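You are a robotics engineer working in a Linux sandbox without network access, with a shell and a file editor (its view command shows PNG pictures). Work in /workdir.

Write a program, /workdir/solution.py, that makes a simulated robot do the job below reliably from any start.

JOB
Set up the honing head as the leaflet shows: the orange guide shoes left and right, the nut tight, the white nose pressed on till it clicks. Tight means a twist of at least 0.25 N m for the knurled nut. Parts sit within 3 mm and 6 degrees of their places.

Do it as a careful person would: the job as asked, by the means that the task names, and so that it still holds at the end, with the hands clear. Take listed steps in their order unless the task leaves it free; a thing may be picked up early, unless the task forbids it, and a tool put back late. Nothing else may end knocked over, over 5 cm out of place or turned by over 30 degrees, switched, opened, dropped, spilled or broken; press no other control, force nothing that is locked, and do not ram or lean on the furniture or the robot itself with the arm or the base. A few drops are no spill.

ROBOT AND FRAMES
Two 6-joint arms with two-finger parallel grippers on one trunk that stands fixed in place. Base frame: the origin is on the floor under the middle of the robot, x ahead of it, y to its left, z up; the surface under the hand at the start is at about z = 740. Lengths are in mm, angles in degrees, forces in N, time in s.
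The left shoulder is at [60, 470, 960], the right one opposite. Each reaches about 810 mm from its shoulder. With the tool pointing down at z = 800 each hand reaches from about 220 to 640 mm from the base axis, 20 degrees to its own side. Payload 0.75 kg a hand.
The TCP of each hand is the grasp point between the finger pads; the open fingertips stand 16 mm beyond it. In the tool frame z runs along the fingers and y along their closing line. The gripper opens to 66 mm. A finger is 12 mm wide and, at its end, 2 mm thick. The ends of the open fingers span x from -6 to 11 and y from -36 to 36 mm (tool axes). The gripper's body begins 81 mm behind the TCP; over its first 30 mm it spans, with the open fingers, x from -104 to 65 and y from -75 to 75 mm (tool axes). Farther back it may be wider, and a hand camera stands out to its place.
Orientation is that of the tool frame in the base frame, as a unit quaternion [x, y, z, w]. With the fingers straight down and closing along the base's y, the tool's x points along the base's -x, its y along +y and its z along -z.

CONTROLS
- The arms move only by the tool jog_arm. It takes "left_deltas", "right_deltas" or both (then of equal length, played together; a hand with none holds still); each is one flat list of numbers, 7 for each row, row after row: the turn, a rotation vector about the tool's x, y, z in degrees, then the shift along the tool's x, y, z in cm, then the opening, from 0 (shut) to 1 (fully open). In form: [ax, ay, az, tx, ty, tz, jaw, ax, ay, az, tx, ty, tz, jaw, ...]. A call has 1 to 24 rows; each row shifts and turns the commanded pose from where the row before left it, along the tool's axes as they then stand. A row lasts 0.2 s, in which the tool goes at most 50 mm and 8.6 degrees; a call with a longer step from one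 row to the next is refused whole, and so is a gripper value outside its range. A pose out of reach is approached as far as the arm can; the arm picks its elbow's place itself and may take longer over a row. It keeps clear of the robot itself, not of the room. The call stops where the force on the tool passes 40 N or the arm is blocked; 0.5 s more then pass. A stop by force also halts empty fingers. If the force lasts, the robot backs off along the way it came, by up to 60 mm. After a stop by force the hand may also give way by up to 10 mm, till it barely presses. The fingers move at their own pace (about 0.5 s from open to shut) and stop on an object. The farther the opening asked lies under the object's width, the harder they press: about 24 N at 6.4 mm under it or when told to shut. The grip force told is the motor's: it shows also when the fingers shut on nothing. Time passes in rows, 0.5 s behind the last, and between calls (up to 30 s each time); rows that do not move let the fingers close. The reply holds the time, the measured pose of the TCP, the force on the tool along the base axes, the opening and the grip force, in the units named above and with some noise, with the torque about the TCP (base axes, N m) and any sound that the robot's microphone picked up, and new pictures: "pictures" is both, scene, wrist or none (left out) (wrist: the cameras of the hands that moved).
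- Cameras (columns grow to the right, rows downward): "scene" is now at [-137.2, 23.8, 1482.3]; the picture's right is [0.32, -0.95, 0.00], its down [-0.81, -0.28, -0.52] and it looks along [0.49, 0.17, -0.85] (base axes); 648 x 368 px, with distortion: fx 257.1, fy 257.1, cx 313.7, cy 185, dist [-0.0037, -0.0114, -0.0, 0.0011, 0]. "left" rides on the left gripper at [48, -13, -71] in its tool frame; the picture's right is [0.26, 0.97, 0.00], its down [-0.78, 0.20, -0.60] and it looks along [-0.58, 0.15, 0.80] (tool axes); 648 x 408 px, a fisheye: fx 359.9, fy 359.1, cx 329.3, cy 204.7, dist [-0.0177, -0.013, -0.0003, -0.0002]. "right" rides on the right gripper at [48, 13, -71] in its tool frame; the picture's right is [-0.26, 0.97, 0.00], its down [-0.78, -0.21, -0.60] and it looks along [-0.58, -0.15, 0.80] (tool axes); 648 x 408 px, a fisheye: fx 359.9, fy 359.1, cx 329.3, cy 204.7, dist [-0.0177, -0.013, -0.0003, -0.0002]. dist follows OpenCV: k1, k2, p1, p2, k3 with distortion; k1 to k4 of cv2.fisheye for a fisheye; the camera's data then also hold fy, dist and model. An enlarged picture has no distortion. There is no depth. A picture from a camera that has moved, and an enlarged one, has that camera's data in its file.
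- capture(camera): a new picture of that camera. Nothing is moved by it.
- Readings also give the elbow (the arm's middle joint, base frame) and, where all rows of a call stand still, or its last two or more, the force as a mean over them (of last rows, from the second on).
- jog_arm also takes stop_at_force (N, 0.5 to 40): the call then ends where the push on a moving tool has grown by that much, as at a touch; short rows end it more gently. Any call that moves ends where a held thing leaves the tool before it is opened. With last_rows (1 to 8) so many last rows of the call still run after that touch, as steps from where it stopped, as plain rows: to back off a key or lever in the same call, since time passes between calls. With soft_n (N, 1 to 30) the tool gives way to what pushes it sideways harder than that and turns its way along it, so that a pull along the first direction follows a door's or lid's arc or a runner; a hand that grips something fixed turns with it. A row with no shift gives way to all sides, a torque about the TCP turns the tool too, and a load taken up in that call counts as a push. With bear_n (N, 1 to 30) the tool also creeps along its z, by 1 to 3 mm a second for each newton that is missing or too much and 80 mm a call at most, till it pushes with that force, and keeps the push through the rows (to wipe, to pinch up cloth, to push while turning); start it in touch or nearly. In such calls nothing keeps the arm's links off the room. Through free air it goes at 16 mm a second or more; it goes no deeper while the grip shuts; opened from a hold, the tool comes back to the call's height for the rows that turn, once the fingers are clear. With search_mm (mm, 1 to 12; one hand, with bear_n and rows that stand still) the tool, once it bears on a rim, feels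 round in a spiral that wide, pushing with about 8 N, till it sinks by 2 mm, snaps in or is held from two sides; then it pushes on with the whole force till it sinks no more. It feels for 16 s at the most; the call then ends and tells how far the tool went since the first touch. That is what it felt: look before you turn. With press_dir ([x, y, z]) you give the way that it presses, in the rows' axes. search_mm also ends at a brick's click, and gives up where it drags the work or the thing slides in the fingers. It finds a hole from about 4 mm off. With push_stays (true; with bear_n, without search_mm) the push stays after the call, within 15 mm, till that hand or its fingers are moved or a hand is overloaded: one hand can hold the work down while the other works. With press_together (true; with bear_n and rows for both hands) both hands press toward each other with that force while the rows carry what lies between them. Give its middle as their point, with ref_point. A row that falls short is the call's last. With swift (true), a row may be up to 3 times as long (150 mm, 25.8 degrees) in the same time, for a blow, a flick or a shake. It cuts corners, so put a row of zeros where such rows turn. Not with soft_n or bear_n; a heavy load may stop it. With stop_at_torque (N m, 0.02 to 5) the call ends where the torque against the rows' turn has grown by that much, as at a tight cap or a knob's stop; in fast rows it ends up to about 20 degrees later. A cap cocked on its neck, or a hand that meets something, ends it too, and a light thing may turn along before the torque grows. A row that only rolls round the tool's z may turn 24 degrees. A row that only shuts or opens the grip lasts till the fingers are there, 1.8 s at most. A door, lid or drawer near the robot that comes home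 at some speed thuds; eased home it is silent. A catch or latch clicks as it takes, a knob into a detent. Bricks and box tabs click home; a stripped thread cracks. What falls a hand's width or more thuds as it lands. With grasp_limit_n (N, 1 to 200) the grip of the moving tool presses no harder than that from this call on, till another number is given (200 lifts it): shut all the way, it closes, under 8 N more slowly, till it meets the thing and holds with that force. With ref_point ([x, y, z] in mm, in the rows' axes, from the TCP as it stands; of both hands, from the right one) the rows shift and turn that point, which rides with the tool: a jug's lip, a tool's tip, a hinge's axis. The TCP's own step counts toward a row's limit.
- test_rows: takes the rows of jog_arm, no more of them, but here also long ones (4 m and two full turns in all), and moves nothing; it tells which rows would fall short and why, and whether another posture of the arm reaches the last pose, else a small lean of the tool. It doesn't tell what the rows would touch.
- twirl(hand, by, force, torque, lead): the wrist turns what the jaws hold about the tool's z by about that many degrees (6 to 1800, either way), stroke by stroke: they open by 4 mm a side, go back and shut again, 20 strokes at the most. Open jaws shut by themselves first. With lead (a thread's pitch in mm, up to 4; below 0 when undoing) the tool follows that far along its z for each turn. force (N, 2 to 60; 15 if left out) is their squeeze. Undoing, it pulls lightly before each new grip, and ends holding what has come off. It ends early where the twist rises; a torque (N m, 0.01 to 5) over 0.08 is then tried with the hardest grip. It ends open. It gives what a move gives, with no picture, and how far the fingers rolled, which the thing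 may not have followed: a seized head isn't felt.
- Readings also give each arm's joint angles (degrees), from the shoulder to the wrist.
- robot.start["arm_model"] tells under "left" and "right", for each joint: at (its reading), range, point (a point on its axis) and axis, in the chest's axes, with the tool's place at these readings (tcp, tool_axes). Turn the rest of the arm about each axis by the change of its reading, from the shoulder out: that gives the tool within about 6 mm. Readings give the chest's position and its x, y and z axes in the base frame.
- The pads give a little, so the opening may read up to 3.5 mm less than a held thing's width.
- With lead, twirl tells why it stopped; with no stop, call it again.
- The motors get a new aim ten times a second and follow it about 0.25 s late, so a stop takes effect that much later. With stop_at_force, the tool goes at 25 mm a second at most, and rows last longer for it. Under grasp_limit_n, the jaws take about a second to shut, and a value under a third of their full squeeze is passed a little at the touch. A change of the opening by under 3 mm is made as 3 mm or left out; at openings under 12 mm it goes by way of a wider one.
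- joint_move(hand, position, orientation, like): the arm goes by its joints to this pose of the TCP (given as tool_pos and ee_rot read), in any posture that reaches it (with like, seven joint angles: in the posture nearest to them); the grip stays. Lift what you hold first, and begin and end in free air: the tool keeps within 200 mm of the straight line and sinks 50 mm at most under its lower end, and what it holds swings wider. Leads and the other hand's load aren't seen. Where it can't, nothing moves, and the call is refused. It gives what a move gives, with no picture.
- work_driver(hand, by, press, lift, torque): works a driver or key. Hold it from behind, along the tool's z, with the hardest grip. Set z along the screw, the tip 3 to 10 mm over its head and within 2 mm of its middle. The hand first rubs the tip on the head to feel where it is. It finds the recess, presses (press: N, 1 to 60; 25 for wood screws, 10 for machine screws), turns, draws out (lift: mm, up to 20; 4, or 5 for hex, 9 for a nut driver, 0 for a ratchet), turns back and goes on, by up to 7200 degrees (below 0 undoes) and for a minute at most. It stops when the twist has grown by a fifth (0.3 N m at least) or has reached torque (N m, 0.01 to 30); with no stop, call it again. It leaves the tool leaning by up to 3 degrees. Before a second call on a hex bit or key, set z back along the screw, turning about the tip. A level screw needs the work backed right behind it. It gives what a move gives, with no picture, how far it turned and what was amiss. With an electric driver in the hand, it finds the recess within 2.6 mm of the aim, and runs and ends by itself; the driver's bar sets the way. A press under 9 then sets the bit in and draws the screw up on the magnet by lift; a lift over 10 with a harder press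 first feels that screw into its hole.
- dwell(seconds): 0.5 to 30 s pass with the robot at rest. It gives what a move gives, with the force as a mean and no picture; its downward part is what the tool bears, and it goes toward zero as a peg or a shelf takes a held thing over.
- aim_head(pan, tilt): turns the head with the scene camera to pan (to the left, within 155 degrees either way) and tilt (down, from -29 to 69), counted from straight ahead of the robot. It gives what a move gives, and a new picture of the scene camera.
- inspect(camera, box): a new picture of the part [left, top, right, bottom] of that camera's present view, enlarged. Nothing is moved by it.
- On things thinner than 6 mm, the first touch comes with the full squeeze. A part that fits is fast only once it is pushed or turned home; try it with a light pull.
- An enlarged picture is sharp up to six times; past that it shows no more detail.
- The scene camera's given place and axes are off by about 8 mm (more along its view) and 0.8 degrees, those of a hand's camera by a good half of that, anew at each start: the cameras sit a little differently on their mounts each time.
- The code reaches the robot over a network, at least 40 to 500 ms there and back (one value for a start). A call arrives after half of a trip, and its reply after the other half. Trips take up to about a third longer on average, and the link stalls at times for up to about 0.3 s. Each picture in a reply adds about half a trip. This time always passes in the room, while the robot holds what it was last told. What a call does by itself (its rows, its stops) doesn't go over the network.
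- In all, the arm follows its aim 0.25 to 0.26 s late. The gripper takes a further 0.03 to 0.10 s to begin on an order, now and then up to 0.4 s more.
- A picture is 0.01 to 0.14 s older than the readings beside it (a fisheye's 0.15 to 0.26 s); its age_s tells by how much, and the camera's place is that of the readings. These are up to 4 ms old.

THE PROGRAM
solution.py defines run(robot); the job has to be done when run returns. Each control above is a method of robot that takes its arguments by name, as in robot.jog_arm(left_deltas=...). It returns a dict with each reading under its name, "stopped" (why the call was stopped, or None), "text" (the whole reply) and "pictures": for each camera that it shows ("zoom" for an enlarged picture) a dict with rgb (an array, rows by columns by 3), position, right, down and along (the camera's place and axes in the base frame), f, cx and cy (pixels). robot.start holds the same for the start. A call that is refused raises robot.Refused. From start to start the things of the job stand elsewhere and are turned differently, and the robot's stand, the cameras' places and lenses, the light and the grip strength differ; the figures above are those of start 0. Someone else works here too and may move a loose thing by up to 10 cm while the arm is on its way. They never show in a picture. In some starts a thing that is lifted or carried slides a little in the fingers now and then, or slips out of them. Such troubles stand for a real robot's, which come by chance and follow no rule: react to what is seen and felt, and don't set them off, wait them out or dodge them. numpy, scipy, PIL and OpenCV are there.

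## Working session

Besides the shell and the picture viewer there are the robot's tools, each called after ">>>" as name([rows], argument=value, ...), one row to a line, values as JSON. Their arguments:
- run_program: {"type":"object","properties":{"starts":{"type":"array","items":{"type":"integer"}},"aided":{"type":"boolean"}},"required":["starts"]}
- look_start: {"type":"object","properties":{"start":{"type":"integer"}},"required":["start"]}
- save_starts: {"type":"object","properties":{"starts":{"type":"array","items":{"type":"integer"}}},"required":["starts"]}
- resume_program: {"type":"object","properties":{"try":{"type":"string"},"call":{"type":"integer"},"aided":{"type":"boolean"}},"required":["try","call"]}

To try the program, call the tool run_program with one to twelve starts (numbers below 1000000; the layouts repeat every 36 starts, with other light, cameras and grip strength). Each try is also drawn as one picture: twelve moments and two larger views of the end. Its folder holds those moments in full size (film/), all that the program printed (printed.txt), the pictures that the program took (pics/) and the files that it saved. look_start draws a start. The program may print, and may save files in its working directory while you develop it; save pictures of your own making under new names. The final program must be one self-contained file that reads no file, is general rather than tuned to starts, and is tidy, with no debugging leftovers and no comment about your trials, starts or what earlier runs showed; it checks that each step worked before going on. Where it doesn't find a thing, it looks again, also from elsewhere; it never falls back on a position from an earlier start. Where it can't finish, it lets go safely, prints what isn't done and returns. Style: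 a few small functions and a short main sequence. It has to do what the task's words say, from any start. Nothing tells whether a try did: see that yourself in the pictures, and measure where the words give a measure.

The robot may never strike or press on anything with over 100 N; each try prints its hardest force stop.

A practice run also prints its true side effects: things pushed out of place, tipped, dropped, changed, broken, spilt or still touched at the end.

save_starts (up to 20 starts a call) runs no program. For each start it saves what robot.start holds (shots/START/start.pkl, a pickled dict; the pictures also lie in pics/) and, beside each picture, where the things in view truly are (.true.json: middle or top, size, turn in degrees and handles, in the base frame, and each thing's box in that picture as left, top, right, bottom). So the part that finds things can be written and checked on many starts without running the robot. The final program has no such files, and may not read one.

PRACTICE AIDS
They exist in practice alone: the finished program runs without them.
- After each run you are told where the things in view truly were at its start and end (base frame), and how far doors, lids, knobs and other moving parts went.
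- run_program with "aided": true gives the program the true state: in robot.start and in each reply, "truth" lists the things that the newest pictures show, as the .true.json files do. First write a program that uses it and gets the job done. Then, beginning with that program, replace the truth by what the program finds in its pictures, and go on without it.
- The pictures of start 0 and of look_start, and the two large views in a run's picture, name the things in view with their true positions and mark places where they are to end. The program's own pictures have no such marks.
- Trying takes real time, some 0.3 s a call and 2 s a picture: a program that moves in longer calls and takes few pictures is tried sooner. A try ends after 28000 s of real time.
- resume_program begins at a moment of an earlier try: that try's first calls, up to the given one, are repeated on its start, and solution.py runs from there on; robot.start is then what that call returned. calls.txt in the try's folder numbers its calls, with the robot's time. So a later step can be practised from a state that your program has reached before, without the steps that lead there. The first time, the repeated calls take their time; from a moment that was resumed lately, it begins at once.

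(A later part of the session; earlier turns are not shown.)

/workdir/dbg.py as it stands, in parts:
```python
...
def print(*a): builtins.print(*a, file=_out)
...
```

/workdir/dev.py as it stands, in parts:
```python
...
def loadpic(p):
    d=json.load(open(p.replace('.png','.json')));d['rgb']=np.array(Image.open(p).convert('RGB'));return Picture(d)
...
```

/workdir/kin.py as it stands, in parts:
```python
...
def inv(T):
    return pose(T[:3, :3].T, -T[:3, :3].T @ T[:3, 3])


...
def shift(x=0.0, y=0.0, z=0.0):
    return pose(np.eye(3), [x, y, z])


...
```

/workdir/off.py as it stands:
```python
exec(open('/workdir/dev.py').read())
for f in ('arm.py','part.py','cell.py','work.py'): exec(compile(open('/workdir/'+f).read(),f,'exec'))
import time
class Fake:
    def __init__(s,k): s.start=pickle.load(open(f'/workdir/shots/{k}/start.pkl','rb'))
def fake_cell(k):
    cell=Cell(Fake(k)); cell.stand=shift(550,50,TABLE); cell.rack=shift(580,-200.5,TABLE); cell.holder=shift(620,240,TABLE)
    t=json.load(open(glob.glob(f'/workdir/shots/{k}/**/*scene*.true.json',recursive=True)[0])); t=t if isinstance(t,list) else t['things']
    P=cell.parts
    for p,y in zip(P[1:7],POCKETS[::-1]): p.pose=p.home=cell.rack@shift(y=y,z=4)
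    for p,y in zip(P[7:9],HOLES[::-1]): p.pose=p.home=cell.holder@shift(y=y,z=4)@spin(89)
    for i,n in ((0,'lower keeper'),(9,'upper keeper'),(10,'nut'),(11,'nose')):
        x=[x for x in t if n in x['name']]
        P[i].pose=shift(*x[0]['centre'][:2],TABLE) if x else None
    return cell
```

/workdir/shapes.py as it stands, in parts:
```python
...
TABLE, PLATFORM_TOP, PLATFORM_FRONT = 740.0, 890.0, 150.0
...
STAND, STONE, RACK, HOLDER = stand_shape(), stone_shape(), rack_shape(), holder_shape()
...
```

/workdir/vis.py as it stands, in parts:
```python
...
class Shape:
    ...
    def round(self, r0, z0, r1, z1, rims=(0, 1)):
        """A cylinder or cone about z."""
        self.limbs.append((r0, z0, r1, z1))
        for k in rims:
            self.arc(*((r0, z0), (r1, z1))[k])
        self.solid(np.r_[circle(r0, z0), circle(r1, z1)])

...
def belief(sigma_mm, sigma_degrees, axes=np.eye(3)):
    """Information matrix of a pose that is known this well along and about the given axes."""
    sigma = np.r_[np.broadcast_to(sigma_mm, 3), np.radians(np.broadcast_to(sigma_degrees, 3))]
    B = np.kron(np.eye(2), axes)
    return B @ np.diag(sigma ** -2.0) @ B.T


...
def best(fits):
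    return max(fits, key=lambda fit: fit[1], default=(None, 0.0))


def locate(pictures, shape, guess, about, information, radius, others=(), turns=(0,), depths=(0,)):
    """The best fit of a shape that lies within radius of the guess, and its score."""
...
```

>>> run_program(starts=[20,21,22,23,24,25,26,27,28,29,30,31])

```text
start 20: the program ran to its end; ended at 1876 s after 1258 calls; force stops 0; side effects: none; picture: runs/035_start20/film.png
truly, at the start (base frame, mm): lower keeper ring middle [454.0, 150.0, 745.0], turned -107.0 degrees; honing stone middle [580.0, -88.0, 774.0], turned 180.0 degrees; honing stone middle [580.0, -133.0, 774.0], turned 180.0 degrees; honing stone middle [580.0, -178.0, 774.0], turned 180.0 degrees; honing stone middle [580.0, -223.0, 774.0], turned 180.0 degrees; guide shoe middle [580.0, -268.0, 774.0], turned 180.0 degrees; guide shoe middle [580.0, -313.0, 774.0], turned 180.0 degrees; return spring middle [620.0, 262.0, 767.0], turned -90.0 degrees; feed cone middle [620.0, 218.0, 775.0], turned -90.0 degrees; upper keeper ring middle [490.0, 298.0, 745.0], turned -58.0 degrees; knurled nut middle [371.0, -51.0, 746.0], turned -82.0 degrees; pilot nose middle [388.0, -115.0, 753.0], turned -77.0 degrees
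truly, at the end (base frame, mm): lower keeper ring middle [550.0, 50.0, 785.0], turned -142.0 degrees; honing stone middle [530.0, 38.0, 820.0], turned -150.0 degrees; honing stone middle [570.0, 38.0, 820.0], turned -30.0 degrees; honing stone middle [530.0, 62.0, 820.0], turned 146.0 degrees; guide shoe middle [550.0, 26.0, 820.0], turned -91.0 degrees; guide shoe middle [550.0, 74.0, 820.0], turned 90.0 degrees; return spring middle [550.0, 50.0, 813.0], turned -95.0 degrees; feed cone middle [550.0, 50.0, 867.0], turned -85.0 degrees; upper keeper ring middle [550.0, 50.0, 856.0], turned -22.0 degrees; knurled nut middle [550.0, 50.0, 867.0], turned -105.0 degrees; pilot nose middle [550.0, 50.0, 897.0], turned -55.0 degrees
The honing head is set up.

start 21: the program ran to its end; ended at 2511 s after 1455 calls; force stops 0; side effects: none; picture: runs/035_start21/film.png
truly, at the start (base frame, mm): lower keeper ring middle [399.0, 160.0, 745.0], turned -103.0 degrees; honing stone middle [580.0, -88.0, 774.0], turned -180.0 degrees; honing stone middle [580.0, -132.0, 774.0], turned -180.0 degrees; honing stone middle [580.0, -177.0, 774.0], turned -180.0 degrees; honing stone middle [580.0, -223.0, 774.0], turned -180.0 degrees; guide shoe middle [580.0, -268.0, 774.0], turned -180.0 degrees; guide shoe middle [580.0, -312.0, 774.0], turned -180.0 degrees; return spring middle [620.0, 262.0, 767.0], turned -90.0 degrees; feed cone middle [620.0, 218.0, 775.0], turned -90.0 degrees; upper keeper ring middle [440.0, 322.0, 745.0], turned -64.0 degrees; knurled nut middle [501.0, -72.0, 746.0], turned -96.0 degrees; pilot nose middle [398.0, -71.0, 753.0], turned -75.0 degrees
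truly, at the end (base frame, mm): lower keeper ring middle [550.0, 50.0, 785.0], turned -53.0 degrees; honing stone middle [529.0, 62.0, 820.0], turned 150.0 degrees; honing stone middle [570.0, 38.0, 820.0], turned -31.0 degrees; honing stone middle [530.0, 38.0, 820.0], turned -148.0 degrees; guide shoe middle [550.0, 27.0, 820.0], turned -90.0 degrees; guide shoe middle [550.0, 74.0, 820.0], turned 90.0 degrees; return spring middle [549.0, 51.0, 813.0], turned -54.0 degrees; feed cone middle [550.0, 50.0, 867.0], turned -77.0 degrees; upper keeper ring middle [551.0, 50.0, 856.0], turned -27.0 degrees; knurled nut middle [550.0, 50.0, 867.0], turned -80.0 degrees; pilot nose middle [550.0, 50.0, 897.0], turned -53.0 degrees
At the guide shoe: stopped in row 9 (left hand): the held thing left the tool; the commanded pose is now the measured one.
At the spring: the spring isn't seen in the fingers.
At the spring: the left hand can't reach [334. -19. 837.].
The honing head is set up.

start 22: the program ran to its end; ended at 1889 s after 1260 calls; force stops 0; side effects: none; picture: runs/035_start22/film.png
truly, at the start (base frame, mm): lower keeper ring middle [392.0, 196.0, 745.0], turned -65.0 degrees; honing stone middle [580.0, -88.0, 774.0], turned -180.0 degrees; honing stone middle [580.0, -132.0, 774.0], turned -180.0 degrees; honing stone middle [580.0, -177.0, 774.0], turned -180.0 degrees; honing stone middle [580.0, -223.0, 774.0], turned -180.0 degrees; guide shoe middle [580.0, -268.0, 774.0], turned -180.0 degrees; guide shoe middle [580.0, -312.0, 774.0], turned -180.0 degrees; return spring middle [620.0, 262.0, 767.0], turned -90.0 degrees; feed cone middle [620.0, 218.0, 775.0], turned -90.0 degrees; upper keeper ring middle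 [506.0, 318.0, 745.0], turned -80.0 degrees; knurled nut middle [341.0, 3.0, 746.0], turned -69.0 degrees; pilot nose middle [424.0, -163.0, 753.0], turned -51.0 degrees
truly, at the end (base frame, mm): lower keeper ring middle [550.0, 50.0, 785.0], turned -21.0 degrees; honing stone middle [530.0, 38.0, 820.0], turned -151.0 degrees; honing stone middle [530.0, 62.0, 820.0], turned 149.0 degrees; honing stone middle [571.0, 38.0, 820.0], turned -30.0 degrees; guide shoe middle [550.0, 74.0, 820.0], turned 90.0 degrees; guide shoe middle [550.0, 26.0, 820.0], turned -90.0 degrees; return spring middle [550.0, 51.0, 813.0], turned -101.0 degrees; feed cone middle [550.0, 50.0, 867.0], turned -82.0 degrees; upper keeper ring middle [550.0, 50.0, 856.0], turned -22.0 degrees; knurled nut middle [550.0, 50.0, 867.0], turned -120.0 degrees; pilot nose middle [550.0, 50.0, 897.0], turned -164.0 degrees
The honing head is set up.

start 23: the program ran to its end; ended at 3046 s after 1694 calls; force stops 0; side effects: none; picture: runs/035_start23/film.png
truly, at the start (base frame, mm): lower keeper ring middle [341.0, 105.0, 745.0], turned -58.0 degrees; honing stone middle [580.0, -88.0, 774.0], turned 180.0 degrees; honing stone middle [580.0, -133.0, 774.0], turned 180.0 degrees; honing stone middle [580.0, -178.0, 774.0], turned 180.0 degrees; honing stone middle [580.0, -223.0, 774.0], turned 180.0 degrees; guide shoe middle [580.0, -268.0, 774.0], turned 180.0 degrees; guide shoe middle [580.0, -313.0, 774.0], turned 180.0 degrees; return spring middle [620.0, 262.0, 767.0], turned -90.0 degrees; feed cone middle [620.0, 218.0, 775.0], turned -90.0 degrees; upper keeper ring middle [511.0, 315.0, 745.0], turned -125.0 degrees; knurled nut middle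 [350.0, 10.0, 746.0], turned -76.0 degrees; pilot nose middle [435.0, -78.0, 753.0], turned -55.0 degrees
truly, at the end (base frame, mm): lower keeper ring middle [550.0, 50.0, 785.0], turned -113.0 degrees; honing stone middle [530.0, 62.0, 820.0], turned 149.0 degrees; honing stone middle [571.0, 38.0, 820.0], turned -30.0 degrees; honing stone middle [529.0, 38.0, 820.0], turned -150.0 degrees; guide shoe middle [550.0, 27.0, 820.0], turned -91.0 degrees; guide shoe middle [550.0, 73.0, 820.0], turned 90.0 degrees; return spring middle [550.0, 50.0, 813.0], turned -94.0 degrees; feed cone middle [550.0, 50.0, 867.0], turned -79.0 degrees; upper keeper ring middle [550.0, 50.0, 856.0], turned -83.0 degrees; knurled nut middle [550.0, 50.0, 867.0], turned -103.0 degrees; pilot nose middle [550.0, 50.0, 897.0], turned -31.0 degrees
At the black ring: the black ring isn't home.
At the black ring: the black ring isn't home.
At the black ring: the black ring isn't found.
At the black ring: the black ring isn't found.
At the black ring: the left hand can't reach [547.  52. 830.].
At the black ring: the black ring isn't found.
The honing head is set up.

start 24: the program ran to its end; ended at 2220 s after 1307 calls; force stops 0; side effects: none; picture: runs/035_start24/film.png
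truly, at the start (base frame, mm): lower keeper ring middle [511.0, 169.0, 745.0], turned -75.0 degrees; honing stone middle [580.0, -88.0, 774.0], turned -180.0 degrees; honing stone middle [580.0, -132.0, 774.0], turned -180.0 degrees; honing stone middle [580.0, -177.0, 774.0], turned -180.0 degrees; honing stone middle [580.0, -223.0, 774.0], turned -180.0 degrees; guide shoe middle [580.0, -268.0, 774.0], turned -180.0 degrees; guide shoe middle [580.0, -312.0, 774.0], turned -180.0 degrees; return spring middle [620.0, 262.0, 767.0], turned -90.0 degrees; feed cone middle [620.0, 218.0, 775.0], turned -90.0 degrees; upper keeper ring middle [381.0, 217.0, 745.0], turned -112.0 degrees; knurled nut middle [439.0, -110.0, 746.0], turned -54.0 degrees; pilot nose middle [354.0, -129.0, 753.0], turned -119.0 degrees
truly, at the end (base frame, mm): lower keeper ring middle [550.0, 50.0, 785.0], turned -40.0 degrees; honing stone middle [530.0, 62.0, 820.0], turned 150.0 degrees; honing stone middle [570.0, 39.0, 820.0], turned -29.0 degrees; honing stone middle [530.0, 38.0, 820.0], turned -152.0 degrees; guide shoe middle [550.0, 74.0, 820.0], turned 90.0 degrees; guide shoe middle [550.0, 27.0, 820.0], turned -89.0 degrees; return spring middle [549.0, 50.0, 813.0], turned -98.0 degrees; feed cone middle [550.0, 50.0, 867.0], turned -82.0 degrees; upper keeper ring middle [549.0, 50.0, 856.0], turned -49.0 degrees; knurled nut middle [550.0, 50.0, 867.0], turned 16.0 degrees; pilot nose middle [550.0, 50.0, 897.0], turned -92.0 degrees
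At the stone: stopped in row 4 (right hand): the held thing left the tool; the commanded pose is now the measured one.
At the nut: the nut isn't where it was.
The honing head is set up.

start 25: the program ran to its end; ended at 2039 s after 1316 calls; force stops 0; side effects: none; picture: runs/035_start25/film.png
truly, at the start (base frame, mm): lower keeper ring middle [411.0, 200.0, 745.0], turned -53.0 degrees; honing stone middle [580.0, -88.0, 774.0], turned 180.0 degrees; honing stone middle [580.0, -133.0, 774.0], turned 180.0 degrees; honing stone middle [580.0, -178.0, 774.0], turned 180.0 degrees; honing stone middle [580.0, -223.0, 774.0], turned 180.0 degrees; guide shoe middle [580.0, -268.0, 774.0], turned 180.0 degrees; guide shoe middle [580.0, -313.0, 774.0], turned 180.0 degrees; return spring middle [620.0, 262.0, 767.0], turned -90.0 degrees; feed cone middle [620.0, 218.0, 775.0], turned -90.0 degrees; upper keeper ring middle [535.0, 311.0, 745.0], turned -112.0 degrees; knurled nut middle [440.0, -131.0, 746.0], turned -100.0 degrees; pilot nose middle [536.0, -156.0, 753.0], turned -92.0 degrees
truly, at the end (base frame, mm): lower keeper ring middle [550.0, 50.0, 785.0], turned -2.0 degrees; honing stone middle [529.0, 38.0, 820.0], turned -150.0 degrees; honing stone middle [570.0, 38.0, 820.0], turned -31.0 degrees; honing stone middle [529.0, 61.0, 820.0], turned 150.0 degrees; guide shoe middle [550.0, 26.0, 820.0], turned -89.0 degrees; guide shoe middle [550.0, 73.0, 820.0], turned 90.0 degrees; return spring middle [550.0, 51.0, 813.0], turned -82.0 degrees; feed cone middle [550.0, 50.0, 867.0], turned -81.0 degrees; upper keeper ring middle [551.0, 50.0, 856.0], turned -80.0 degrees; knurled nut middle [550.0, 50.0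, 867.0], turned 139.0 degrees; pilot nose middle [550.0, 50.0, 897.0], turned -101.0 degrees
The honing head is set up.

start 26: the program ran to its end; ended at 2305 s after 1209 calls; force stops 0; side effects: none; picture: runs/035_start26/film.png
truly, at the start (base frame, mm): lower keeper ring middle [470.0, 90.0, 745.0], turned -110.0 degrees; honing stone middle [580.0, -88.0, 774.0], turned -180.0 degrees; honing stone middle [580.0, -132.0, 774.0], turned -180.0 degrees; honing stone middle [580.0, -177.0, 774.0], turned -180.0 degrees; honing stone middle [580.0, -223.0, 774.0], turned -180.0 degrees; guide shoe middle [580.0, -268.0, 774.0], turned -180.0 degrees; guide shoe middle [580.0, -312.0, 774.0], turned -180.0 degrees; return spring middle [620.0, 262.0, 767.0], turned -90.0 degrees; feed cone middle [620.0, 218.0, 775.0], turned -90.0 degrees; upper keeper ring middle [505.0, 238.0, 745.0], turned -75.0 degrees; knurled nut middle [377.0, -17.0, 746.0], turned -63.0 degrees; pilot nose middle [519.0, -102.0, 753.0], turned -94.0 degrees; leaflet middle [726.0, -147.0, 873.0], turned -92.0 degrees
truly, at the end (base frame, mm): lower keeper ring middle [550.0, 50.0, 785.0], turned -151.0 degrees; honing stone middle [571.0, 38.0, 820.0], turned -30.0 degrees; honing stone middle [529.0, 38.0, 820.0], turned -150.0 degrees; honing stone middle [529.0, 62.0, 820.0], turned 149.0 degrees; guide shoe middle [550.0, 74.0, 820.0], turned 90.0 degrees; guide shoe middle [550.0, 26.0, 820.0], turned -89.0 degrees; return spring middle [550.0, 51.0, 813.0], turned -96.0 degrees; feed cone middle [550.0, 50.0, 867.0], turned -81.0 degrees; upper keeper ring middle [550.0, 50.0, 856.0], turned -13.0 degrees; knurled nut middle [550.0, 50.0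, 867.0], turned -91.0 degrees; pilot nose middle [550.0, 50.0, 897.0], turned -121.0 degrees
At the stone: stopped in row 8 (left hand): the held thing left the tool; the commanded pose is now the measured one.
The honing head is set up.

start 27: the program ran to its end; ended at 1963 s after 1213 calls; force stops 0; side effects: none; picture: runs/035_start27/film.png
truly, at the start (base frame, mm): lower keeper ring middle [464.0, 194.0, 745.0], turned -114.0 degrees; honing stone middle [580.0, -88.0, 774.0], turned 180.0 degrees; honing stone middle [580.0, -133.0, 774.0], turned 180.0 degrees; honing stone middle [580.0, -178.0, 774.0], turned 180.0 degrees; honing stone middle [580.0, -223.0, 774.0], turned 180.0 degrees; guide shoe middle [580.0, -268.0, 774.0], turned 180.0 degrees; guide shoe middle [580.0, -313.0, 774.0], turned 180.0 degrees; return spring middle [620.0, 262.0, 767.0], turned -90.0 degrees; feed cone middle [620.0, 218.0, 775.0], turned -90.0 degrees; upper keeper ring middle [496.0, 299.0, 745.0], turned -66.0 degrees; knurled nut middle [343.0, -10.0, 746.0], turned -89.0 degrees; pilot nose middle [415.0, -65.0, 753.0], turned -57.0 degrees
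truly, at the end (base frame, mm): lower keeper ring middle [550.0, 50.0, 785.0], turned -81.0 degrees; honing stone middle [529.0, 38.0, 820.0], turned -150.0 degrees; honing stone middle [530.0, 62.0, 820.0], turned 151.0 degrees; honing stone middle [570.0, 38.0, 820.0], turned -32.0 degrees; guide shoe middle [550.0, 73.0, 820.0], turned 90.0 degrees; guide shoe middle [550.0, 26.0, 820.0], turned -91.0 degrees; return spring middle [549.0, 50.0, 813.0], turned -109.0 degrees; feed cone middle [550.0, 50.0, 867.0], turned -82.0 degrees; upper keeper ring middle [549.0, 50.0, 856.0], turned -28.0 degrees; knurled nut middle [550.0, 50.0, 867.0], turned -51.0 degrees; pilot nose middle [550.0, 50.0, 897.0], turned -38.0 degrees
The honing head is set up.

start 28: the program ran to its end; ended at 1939 s after 1282 calls; force stops 0; side effects: none; picture: runs/035_start28/film.png
truly, at the start (base frame, mm): lower keeper ring middle [476.0, 194.0, 745.0], turned -109.0 degrees; honing stone middle [580.0, -88.0, 774.0], turned -180.0 degrees; honing stone middle [580.0, -132.0, 774.0], turned -180.0 degrees; honing stone middle [580.0, -177.0, 774.0], turned -180.0 degrees; honing stone middle [580.0, -223.0, 774.0], turned -180.0 degrees; guide shoe middle [580.0, -268.0, 774.0], turned -180.0 degrees; guide shoe middle [580.0, -312.0, 774.0], turned -180.0 degrees; return spring middle [620.0, 262.0, 767.0], turned -90.0 degrees; feed cone middle [620.0, 218.0, 775.0], turned -90.0 degrees; upper keeper ring middle [440.0, 297.0, 745.0], turned -125.0 degrees; knurled nut middle [466.0, -98.0, 746.0], turned -60.0 degrees; pilot nose middle [339.0, -113.0, 753.0], turned -101.0 degrees
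truly, at the end (base frame, mm): lower keeper ring middle [550.0, 50.0, 785.0], turned -77.0 degrees; honing stone middle [529.0, 62.0, 820.0], turned 150.0 degrees; honing stone middle [530.0, 38.0, 820.0], turned -149.0 degrees; honing stone middle [571.0, 62.0, 820.0], turned 30.0 degrees; honing stone middle [570.0, 38.0, 820.0], turned -30.0 degrees; guide shoe middle [550.0, 73.0, 820.0], turned 90.0 degrees; guide shoe middle [550.0, 26.0, 820.0], turned -91.0 degrees; return spring middle [550.0, 51.0, 813.0], turned -90.0 degrees; feed cone middle [550.0, 50.0, 867.0], turned -82.0 degrees; upper keeper ring middle [551.0, 50.0, 856.0], turned -86.0 degrees; knurled nut middle [550.0, 50.0, 867.0], turned -99.0 degrees; pilot nose middle [550.0, 50.0, 897.0], turned -44.0 degrees
At the nose: the nose isn't where it was.
The honing head is set up.

start 29: the program ran to its end; ended at 2125 s after 1269 calls; force stops 0; side effects: none; picture: runs/035_start29/film.png
truly, at the start (base frame, mm): lower keeper ring middle [351.0, 103.0, 745.0], turned -85.0 degrees; honing stone middle [580.0, -88.0, 774.0], turned -180.0 degrees; honing stone middle [580.0, -132.0, 774.0], turned -180.0 degrees; honing stone middle [580.0, -177.0, 774.0], turned -180.0 degrees; honing stone middle [580.0, -223.0, 774.0], turned -180.0 degrees; guide shoe middle [580.0, -268.0, 774.0], turned -180.0 degrees; guide shoe middle [580.0, -312.0, 774.0], turned -180.0 degrees; return spring middle [620.0, 262.0, 767.0], turned -90.0 degrees; feed cone middle [620.0, 218.0, 775.0], turned -90.0 degrees; upper keeper ring middle [537.0, 232.0, 745.0], turned -126.0 degrees; knurled nut middle [336.0, -20.0, 746.0], turned -116.0 degrees; pilot nose middle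 [460.0, -116.0, 753.0], turned -110.0 degrees
truly, at the end (base frame, mm): lower keeper ring middle [550.0, 50.0, 785.0], turned -19.0 degrees; honing stone middle [570.0, 39.0, 820.0], turned -29.0 degrees; honing stone middle [530.0, 62.0, 820.0], turned 150.0 degrees; honing stone middle [529.0, 38.0, 820.0], turned -151.0 degrees; guide shoe middle [550.0, 73.0, 820.0], turned 91.0 degrees; guide shoe middle [550.0, 27.0, 820.0], turned -91.0 degrees; return spring middle [550.0, 51.0, 813.0], turned -93.0 degrees; feed cone middle [550.0, 50.0, 867.0], turned -81.0 degrees; upper keeper ring middle [550.0, 50.0, 856.0], turned -78.0 degrees; knurled nut middle [550.0, 50.0, 867.0], turned -137.0 degrees; pilot nose middle [550.0, 50.0, 897.0], turned -118.0 degrees
At the black ring: the black ring isn't where it was.
The honing head is set up.

start 30: the program ran to its end; ended at 1983 s after 1365 calls; force stops 0; side effects: none; picture: runs/035_start30/film.png
truly, at the start (base frame, mm): lower keeper ring middle [455.0, 201.0, 745.0], turned -102.0 degrees; honing stone middle [580.0, -88.0, 774.0], turned 180.0 degrees; honing stone middle [580.0, -133.0, 774.0], turned 180.0 degrees; honing stone middle [580.0, -178.0, 774.0], turned 180.0 degrees; honing stone middle [580.0, -223.0, 774.0], turned 180.0 degrees; guide shoe middle [580.0, -268.0, 774.0], turned 180.0 degrees; guide shoe middle [580.0, -313.0, 774.0], turned 180.0 degrees; return spring middle [620.0, 262.0, 767.0], turned -90.0 degrees; feed cone middle [620.0, 218.0, 775.0], turned -90.0 degrees; upper keeper ring middle [467.0, 303.0, 745.0], turned -122.0 degrees; knurled nut middle [352.0, -19.0, 746.0], turned -115.0 degrees; pilot nose middle [540.0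, -214.0, 753.0], turned -102.0 degrees
truly, at the end (base frame, mm): lower keeper ring middle [550.0, 50.0, 785.0], turned -68.0 degrees; honing stone middle [530.0, 38.0, 820.0], turned -151.0 degrees; honing stone middle [530.0, 62.0, 820.0], turned 150.0 degrees; honing stone middle [570.0, 38.0, 820.0], turned -27.0 degrees; guide shoe middle [550.0, 74.0, 820.0], turned 90.0 degrees; guide shoe middle [550.0, 26.0, 820.0], turned -90.0 degrees; return spring middle [550.0, 50.0, 813.0], turned -94.0 degrees; feed cone middle [550.0, 50.0, 867.0], turned -84.0 degrees; upper keeper ring middle [550.0, 50.0, 856.0], turned -77.0 degrees; knurled nut middle [550.0, 50.0, 867.0], turned -157.0 degrees; pilot nose middle [550.0, 50.0, 897.0], turned -125.0 degrees
At the red ring: the red ring isn't where it was.
The honing head is set up.

start 31: the program ran to its end; ended at 2181 s after 1320 calls; force stops 0; side effects: none; picture: runs/035_start31/film.png
truly, at the start (base frame, mm): lower keeper ring middle [426.0, 144.0, 745.0], turned -66.0 degrees; honing stone middle [580.0, -88.0, 774.0], turned -180.0 degrees; honing stone middle [580.0, -132.0, 774.0], turned -180.0 degrees; honing stone middle [580.0, -177.0, 774.0], turned -180.0 degrees; honing stone middle [580.0, -223.0, 774.0], turned -180.0 degrees; guide shoe middle [580.0, -268.0, 774.0], turned -180.0 degrees; guide shoe middle [580.0, -312.0, 774.0], turned -180.0 degrees; return spring middle [620.0, 262.0, 767.0], turned -90.0 degrees; feed cone middle [620.0, 218.0, 775.0], turned -90.0 degrees; upper keeper ring middle [477.0, 241.0, 745.0], turned -70.0 degrees; knurled nut middle [338.0, -7.0, 746.0], turned -79.0 degrees; pilot nose middle [405.0, -201.0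, 753.0], turned -64.0 degrees
truly, at the end (base frame, mm): lower keeper ring middle [550.0, 50.0, 785.0], turned -105.0 degrees; honing stone middle [570.0, 38.0, 820.0], turned -31.0 degrees; honing stone middle [529.0, 62.0, 820.0], turned 150.0 degrees; honing stone middle [530.0, 39.0, 820.0], turned -150.0 degrees; guide shoe middle [550.0, 26.0, 820.0], turned -90.0 degrees; guide shoe middle [550.0, 74.0, 820.0], turned 90.0 degrees; return spring middle [550.0, 51.0, 813.0], turned -101.0 degrees; feed cone middle [550.0, 50.0, 867.0], turned -82.0 degrees; upper keeper ring middle [551.0, 50.0, 856.0], turned -32.0 degrees; knurled nut middle [550.0, 50.0, 867.0], turned -57.0 degrees; pilot nose middle [550.0, 50.0, 897.0], turned -161.0 degrees
The honing head is set up.
```

View /workdir/runs/035_start23/film.png

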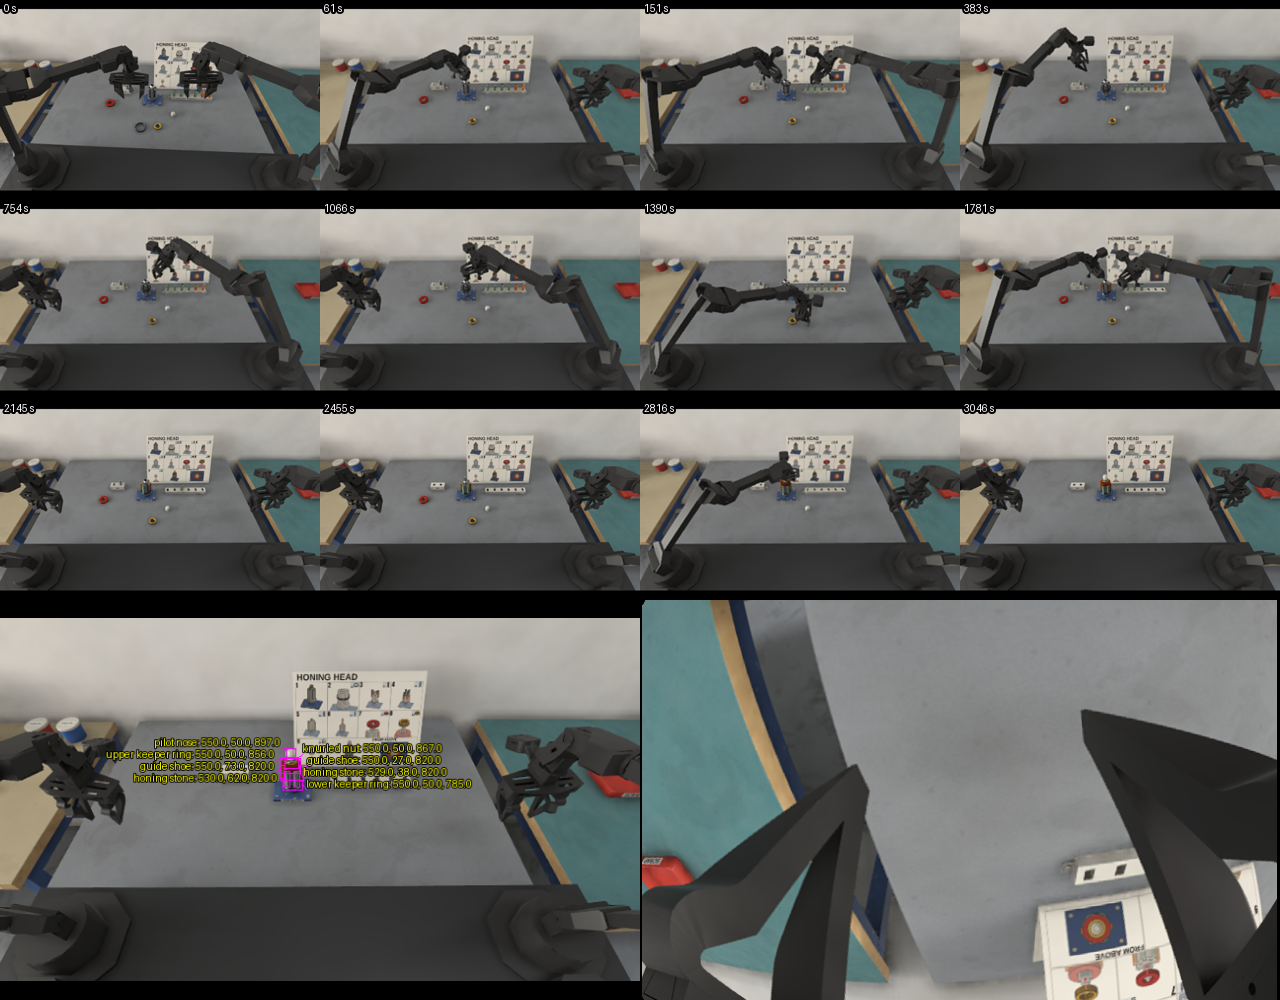

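```bash
cd /workdir; ls runs/035_start23/ ; ls runs/035_start23/pics | grep png | head -80 | tr '\n' ' '; ls runs/035_start23/film; cat mont.py
```

```text
calls.txt
film
film.png
pics
printed.txt
solution.py
000_left.png 000_right.png 000_scene.png 005_zoom.png 010_zoom.png 011_scene.png 012_zoom.png 013_scene.png 014_zoom.png 019_zoom.png 020_zoom.png 026_scene.png 027_zoom.png 031_zoom.png 033_zoom.png 042_zoom.png 047_zoom.png 055_zoom.png 056_zoom.png 067_zoom.png 068_zoom.png 083_zoom.png 084_zoom.png 1005_zoom.png 1006_zoom.png 1008_zoom.png 1009_zoom.png 101_zoom.png 1024_zoom.png 1025_zoom.png 102_zoom.png 1044_zoom.png 1045_zoom.png 1050_scene.png 1051_zoom.png 1054_zoom.png 1055_zoom.png 1057_zoom.png 1064_zoom.png 1076_zoom.png 1079_zoom.png 1097_zoom.png 1099_zoom.png 109_zoom.png 1106_zoom.png 1109_zoom.png 110_zoom.png 1114_zoom.png 1115_zoom.png 1123_zoom.png 1124_zoom.png 113_zoom.png 1140_zoom.png 1141_zoom.png 114_zoom.png 1156_zoom.png 1157_zoom.png 1162_scene.png 1163_zoom.png 1166_zoom.png 1167_zoom.png 1169_zoom.png 1175_zoom.png 1185_zoom.png 1188_zoom.png 1203_zoom.png 1205_zoom.png 1211_zoom.png 1214_zoom.png 1219_zoom.png 121_zoom.png 1220_zoom.png 1229_zoom.png 1230_zoom.png 1247_zoom.png 1248_zoom.png 124_zoom.png 1264_zoom.png 1265_zoom.png 1270_scene.png 00_0s.png
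01_61s.png
02_151s.png
03_383s.png
04_754s.png
05_1066s.png
06_1390s.png
07_1781s.png
08_2145s.png
09_2455s.png
10_2816s.png
11_3046s.png
import sys
from PIL import Image, ImageDraw
def mont(out, files, cols=2, scale=1.0):
    ims=[Image.open(f).convert('RGB') for f in files]
    ims=[i.resize((int(i.width*scale),int(i.height*scale)),Image.LANCZOS) for i in ims]
    w=max(i.width for i in ims);h=max(i.height for i in ims)
    rows=(len(ims)+cols-1)//cols
    M=Image.new('RGB',(w*cols,h*rows))
    for k,i in enumerate(ims):
        ImageDraw.Draw(i).text((2,2),files[k].split('/')[-1],fill=(255,255,0))
        M.paste(i,((k%cols)*w,(k//cols)*h))
    M.save(out)
if __name__=='__main__':
    mont(sys.argv[1],sys.argv[4:],int(sys.argv[2]),float(sys.argv[3]))
```

```bash
cd /workdir && F=$(ls runs/035_start23/pics/*zoom.png | awk -F/ '{split($NF,a,"_"); print a[1]+0, $0}' | sort -n | awk '$1>=55 && $1<=480{print $2}'); echo $F | tr ' ' '\n' | sed 's#.*/##;s/_zoom.png//' | tr '\n' ' '; python3 mont.py /tmp/m1.png 6 0.4 $(echo $F | cut -d' ' -f1-36); python3 mont.py /tmp/m2.png 6 0.4 $(echo $F | cut -d' ' -f37-78); python3 -c "
from PIL import Image
print(Image.open('/tmp/m1.png').size,Image.open('/tmp/m2.png').size)"
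```

```text
055 056 067 068 083 084 101 102 109 110 113 114 121 124 129 134 139 162 165 171 177 184 185 193 194 209 210 228 229 236 237 244 246 251 256 261 265 270 279 287 296 297 303 305 309 313 318 322 327 332 338 345 346 349 350 355 360 361 367 369 378 379 385 387 390 395 399 403 408 416 425 432 433 435 436 441 447 448 453 458 459 464 469 470 476 478 (1554, 1554) (1554, 1813)
```

View /tmp/m1.png

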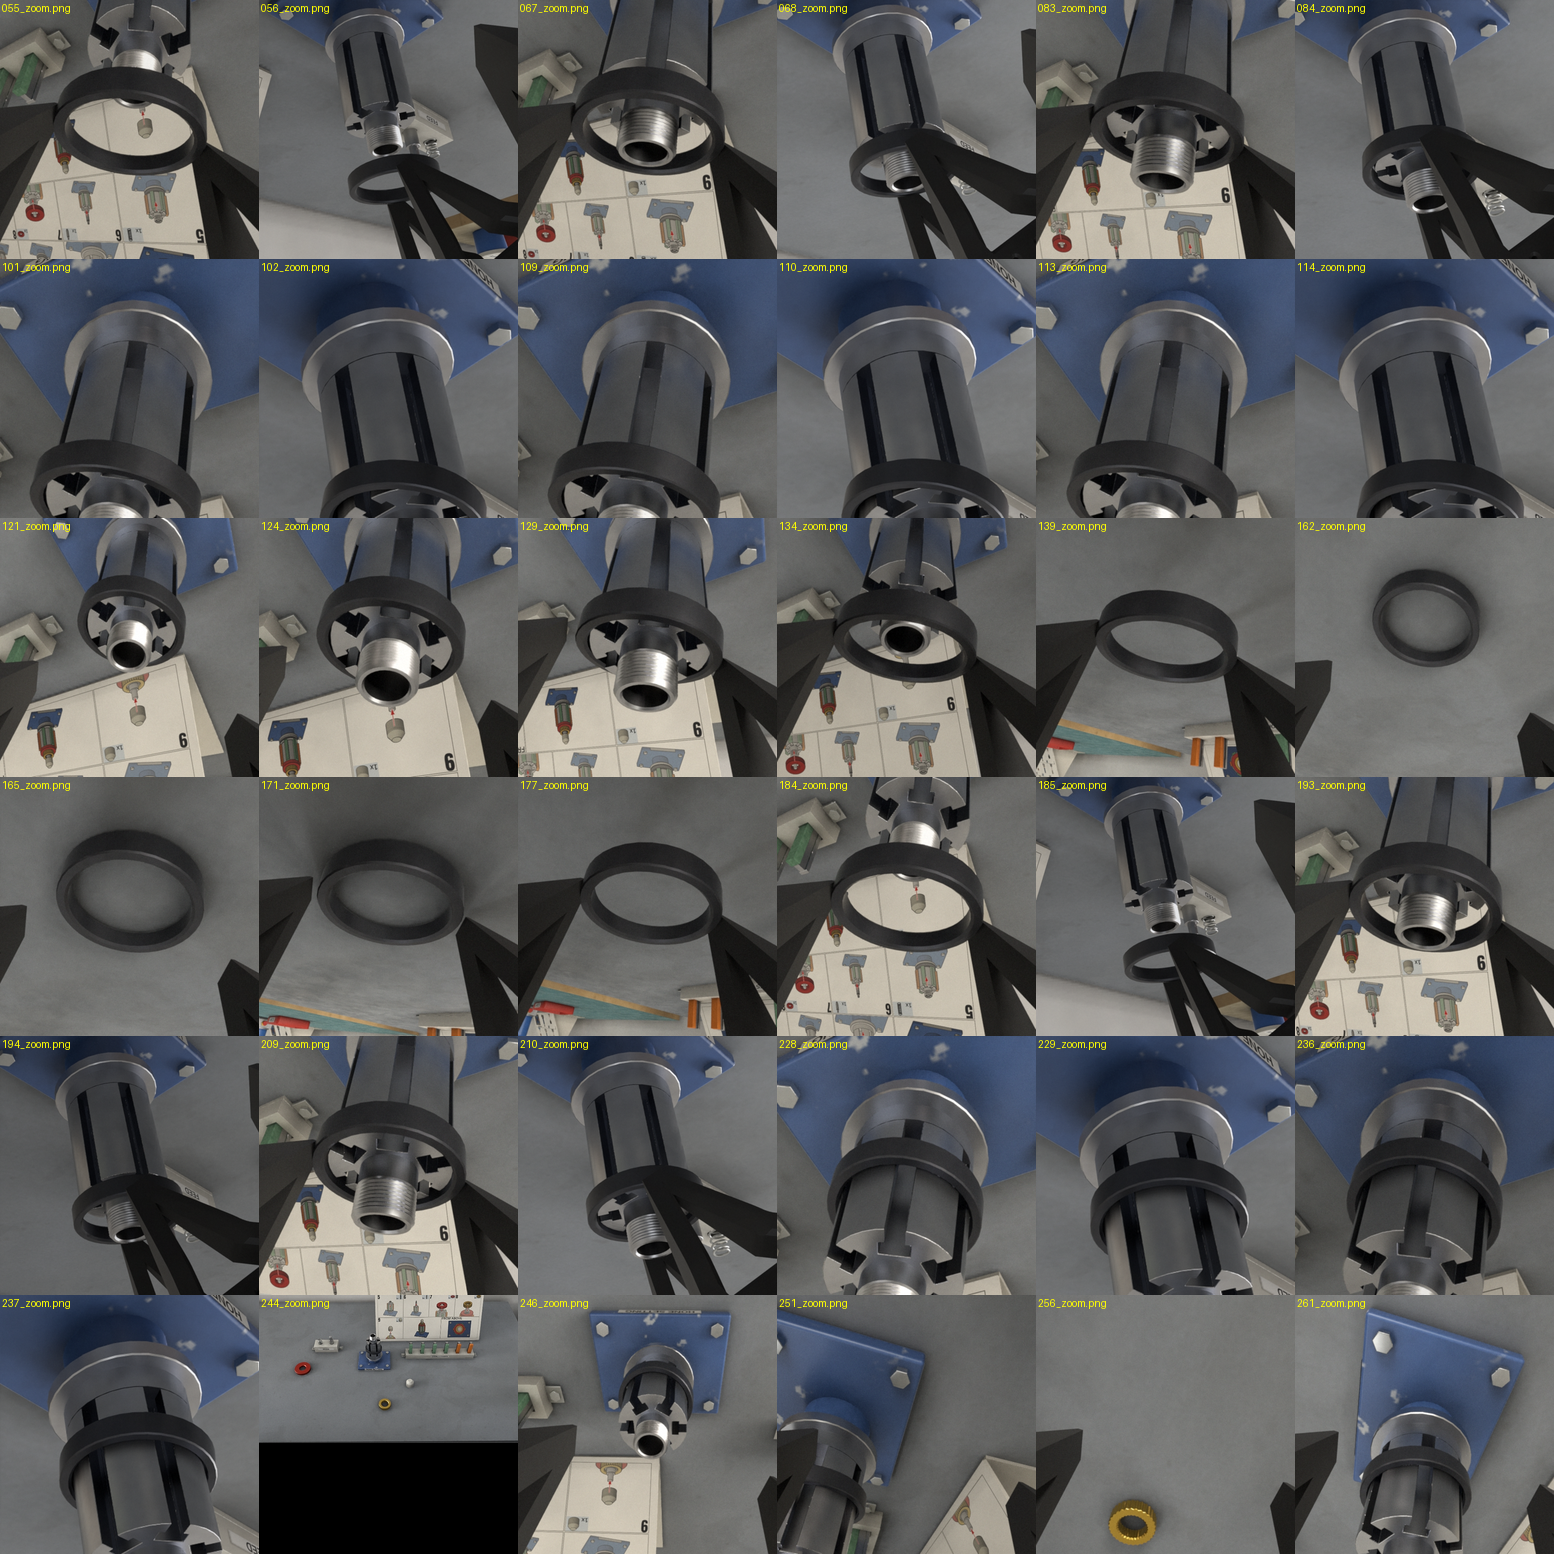

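View /tmp/m2.png

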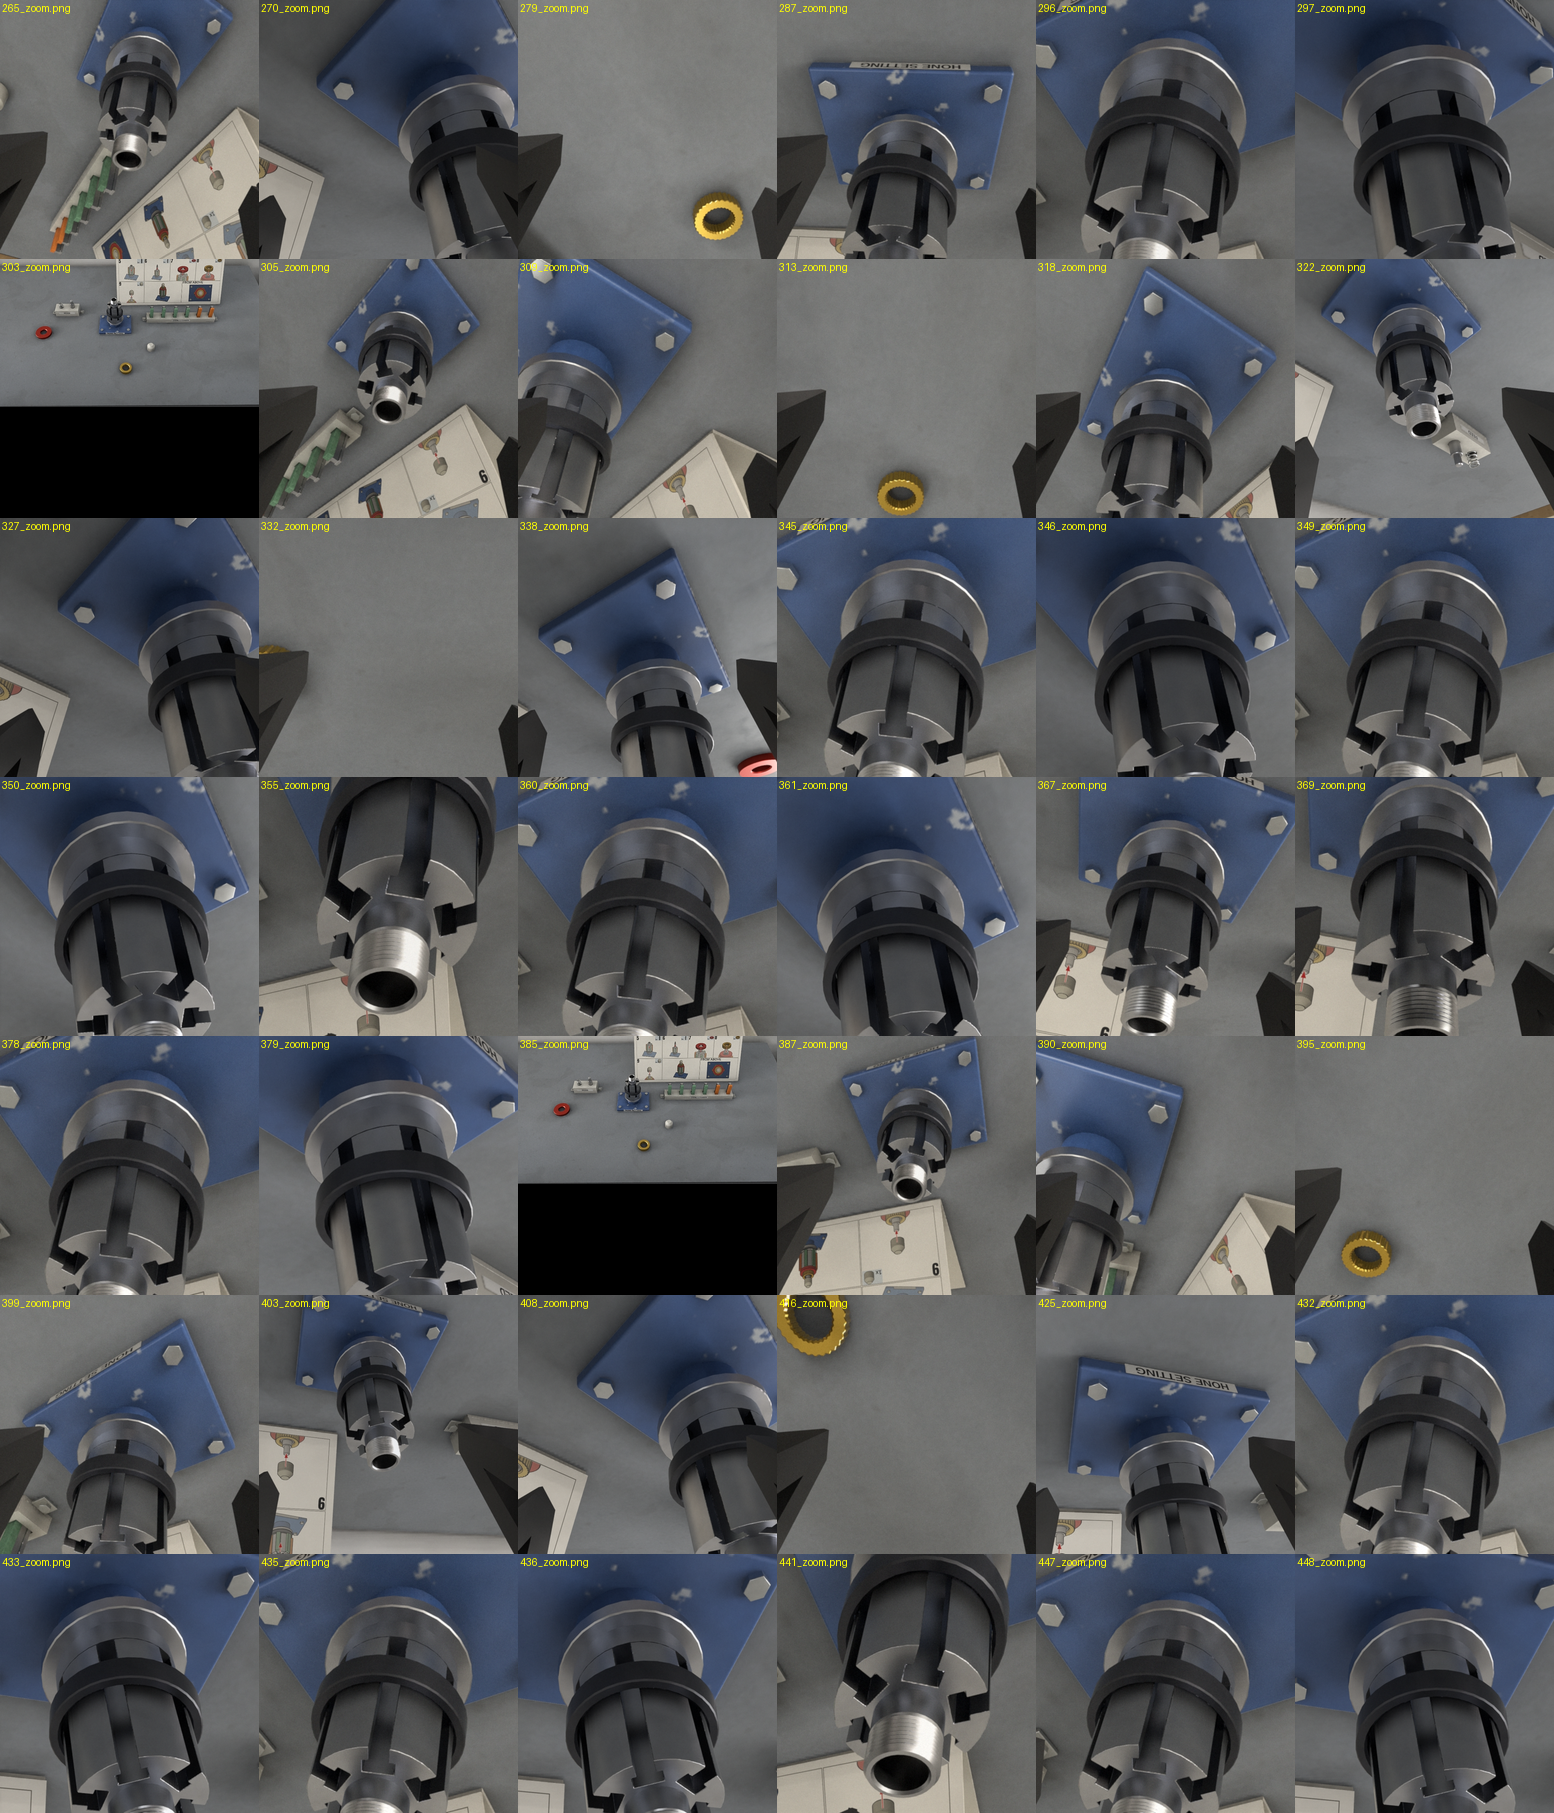

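```bash
cd /workdir && F=$(ls runs/035_start23/pics/*zoom.png | awk -F/ '{split($NF,a,"_"); print a[1]+0, $0}' | sort -n | awk '$1>=447 && $1<=500{print $2}'); python3 mont.py /tmp/m1.png 6 0.4 $F; cat > v/c1.py <<'E'
exec(open('/workdir/off.py').read())
D='/workdir/runs/035_start23/pics/'
stand=shift(550,50,TABLE)
def load(n):
    p=loadpic(D+f'{n:03d}_zoom.png')
    fits=[locate([p],STAND,stand,p.T[:3,3],belief(12,3),35,[],(0,-4,4,-8,8),(-18,0,18))]
    T,s=best(fits)
    p.T=stand@inv(T)@p.T
    return p,s
out={}
for pair in [(101,102),(228,229),(236,237),(296,297),(345,346),(349,350),(360,361),(378,379),(432,433),(435,436),(447,448),(458,459),(469,470)]:
    ps=[load(n) for n in pair]
    out[pair]=[(p.T,s) for p,s in ps]
    print(pair,[round(s,2) for _,s in ps],flush=True)
pickle.dump(out,open('/tmp/c1.pkl','wb'))
E
python3 v/c1.py
```

```text
(101, 102) [np.float64(0.59), np.float64(0.61)]
(228, 229) [np.float64(0.65), np.float64(0.65)]
(236, 237) [np.float64(0.64), np.float64(0.64)]
(296, 297) [np.float64(0.65), np.float64(0.64)]
(345, 346) [np.float64(0.65), np.float64(0.42)]
(349, 350) [np.float64(0.64), np.float64(0.69)]
(360, 361) [np.float64(0.64), np.float64(0.45)]
(378, 379) [np.float64(0.65), np.float64(0.65)]
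(432, 433) [np.float64(0.66), np.float64(0.67)]
(435, 436) [np.float64(0.65), np.float64(0.66)]
(447, 448) [np.float64(0.67), np.float64(0.64)]
(458, 459) [np.float64(0.65), np.float64(0.68)]
(469, 470) [np.float64(0.66), np.float64(0.67)]
```

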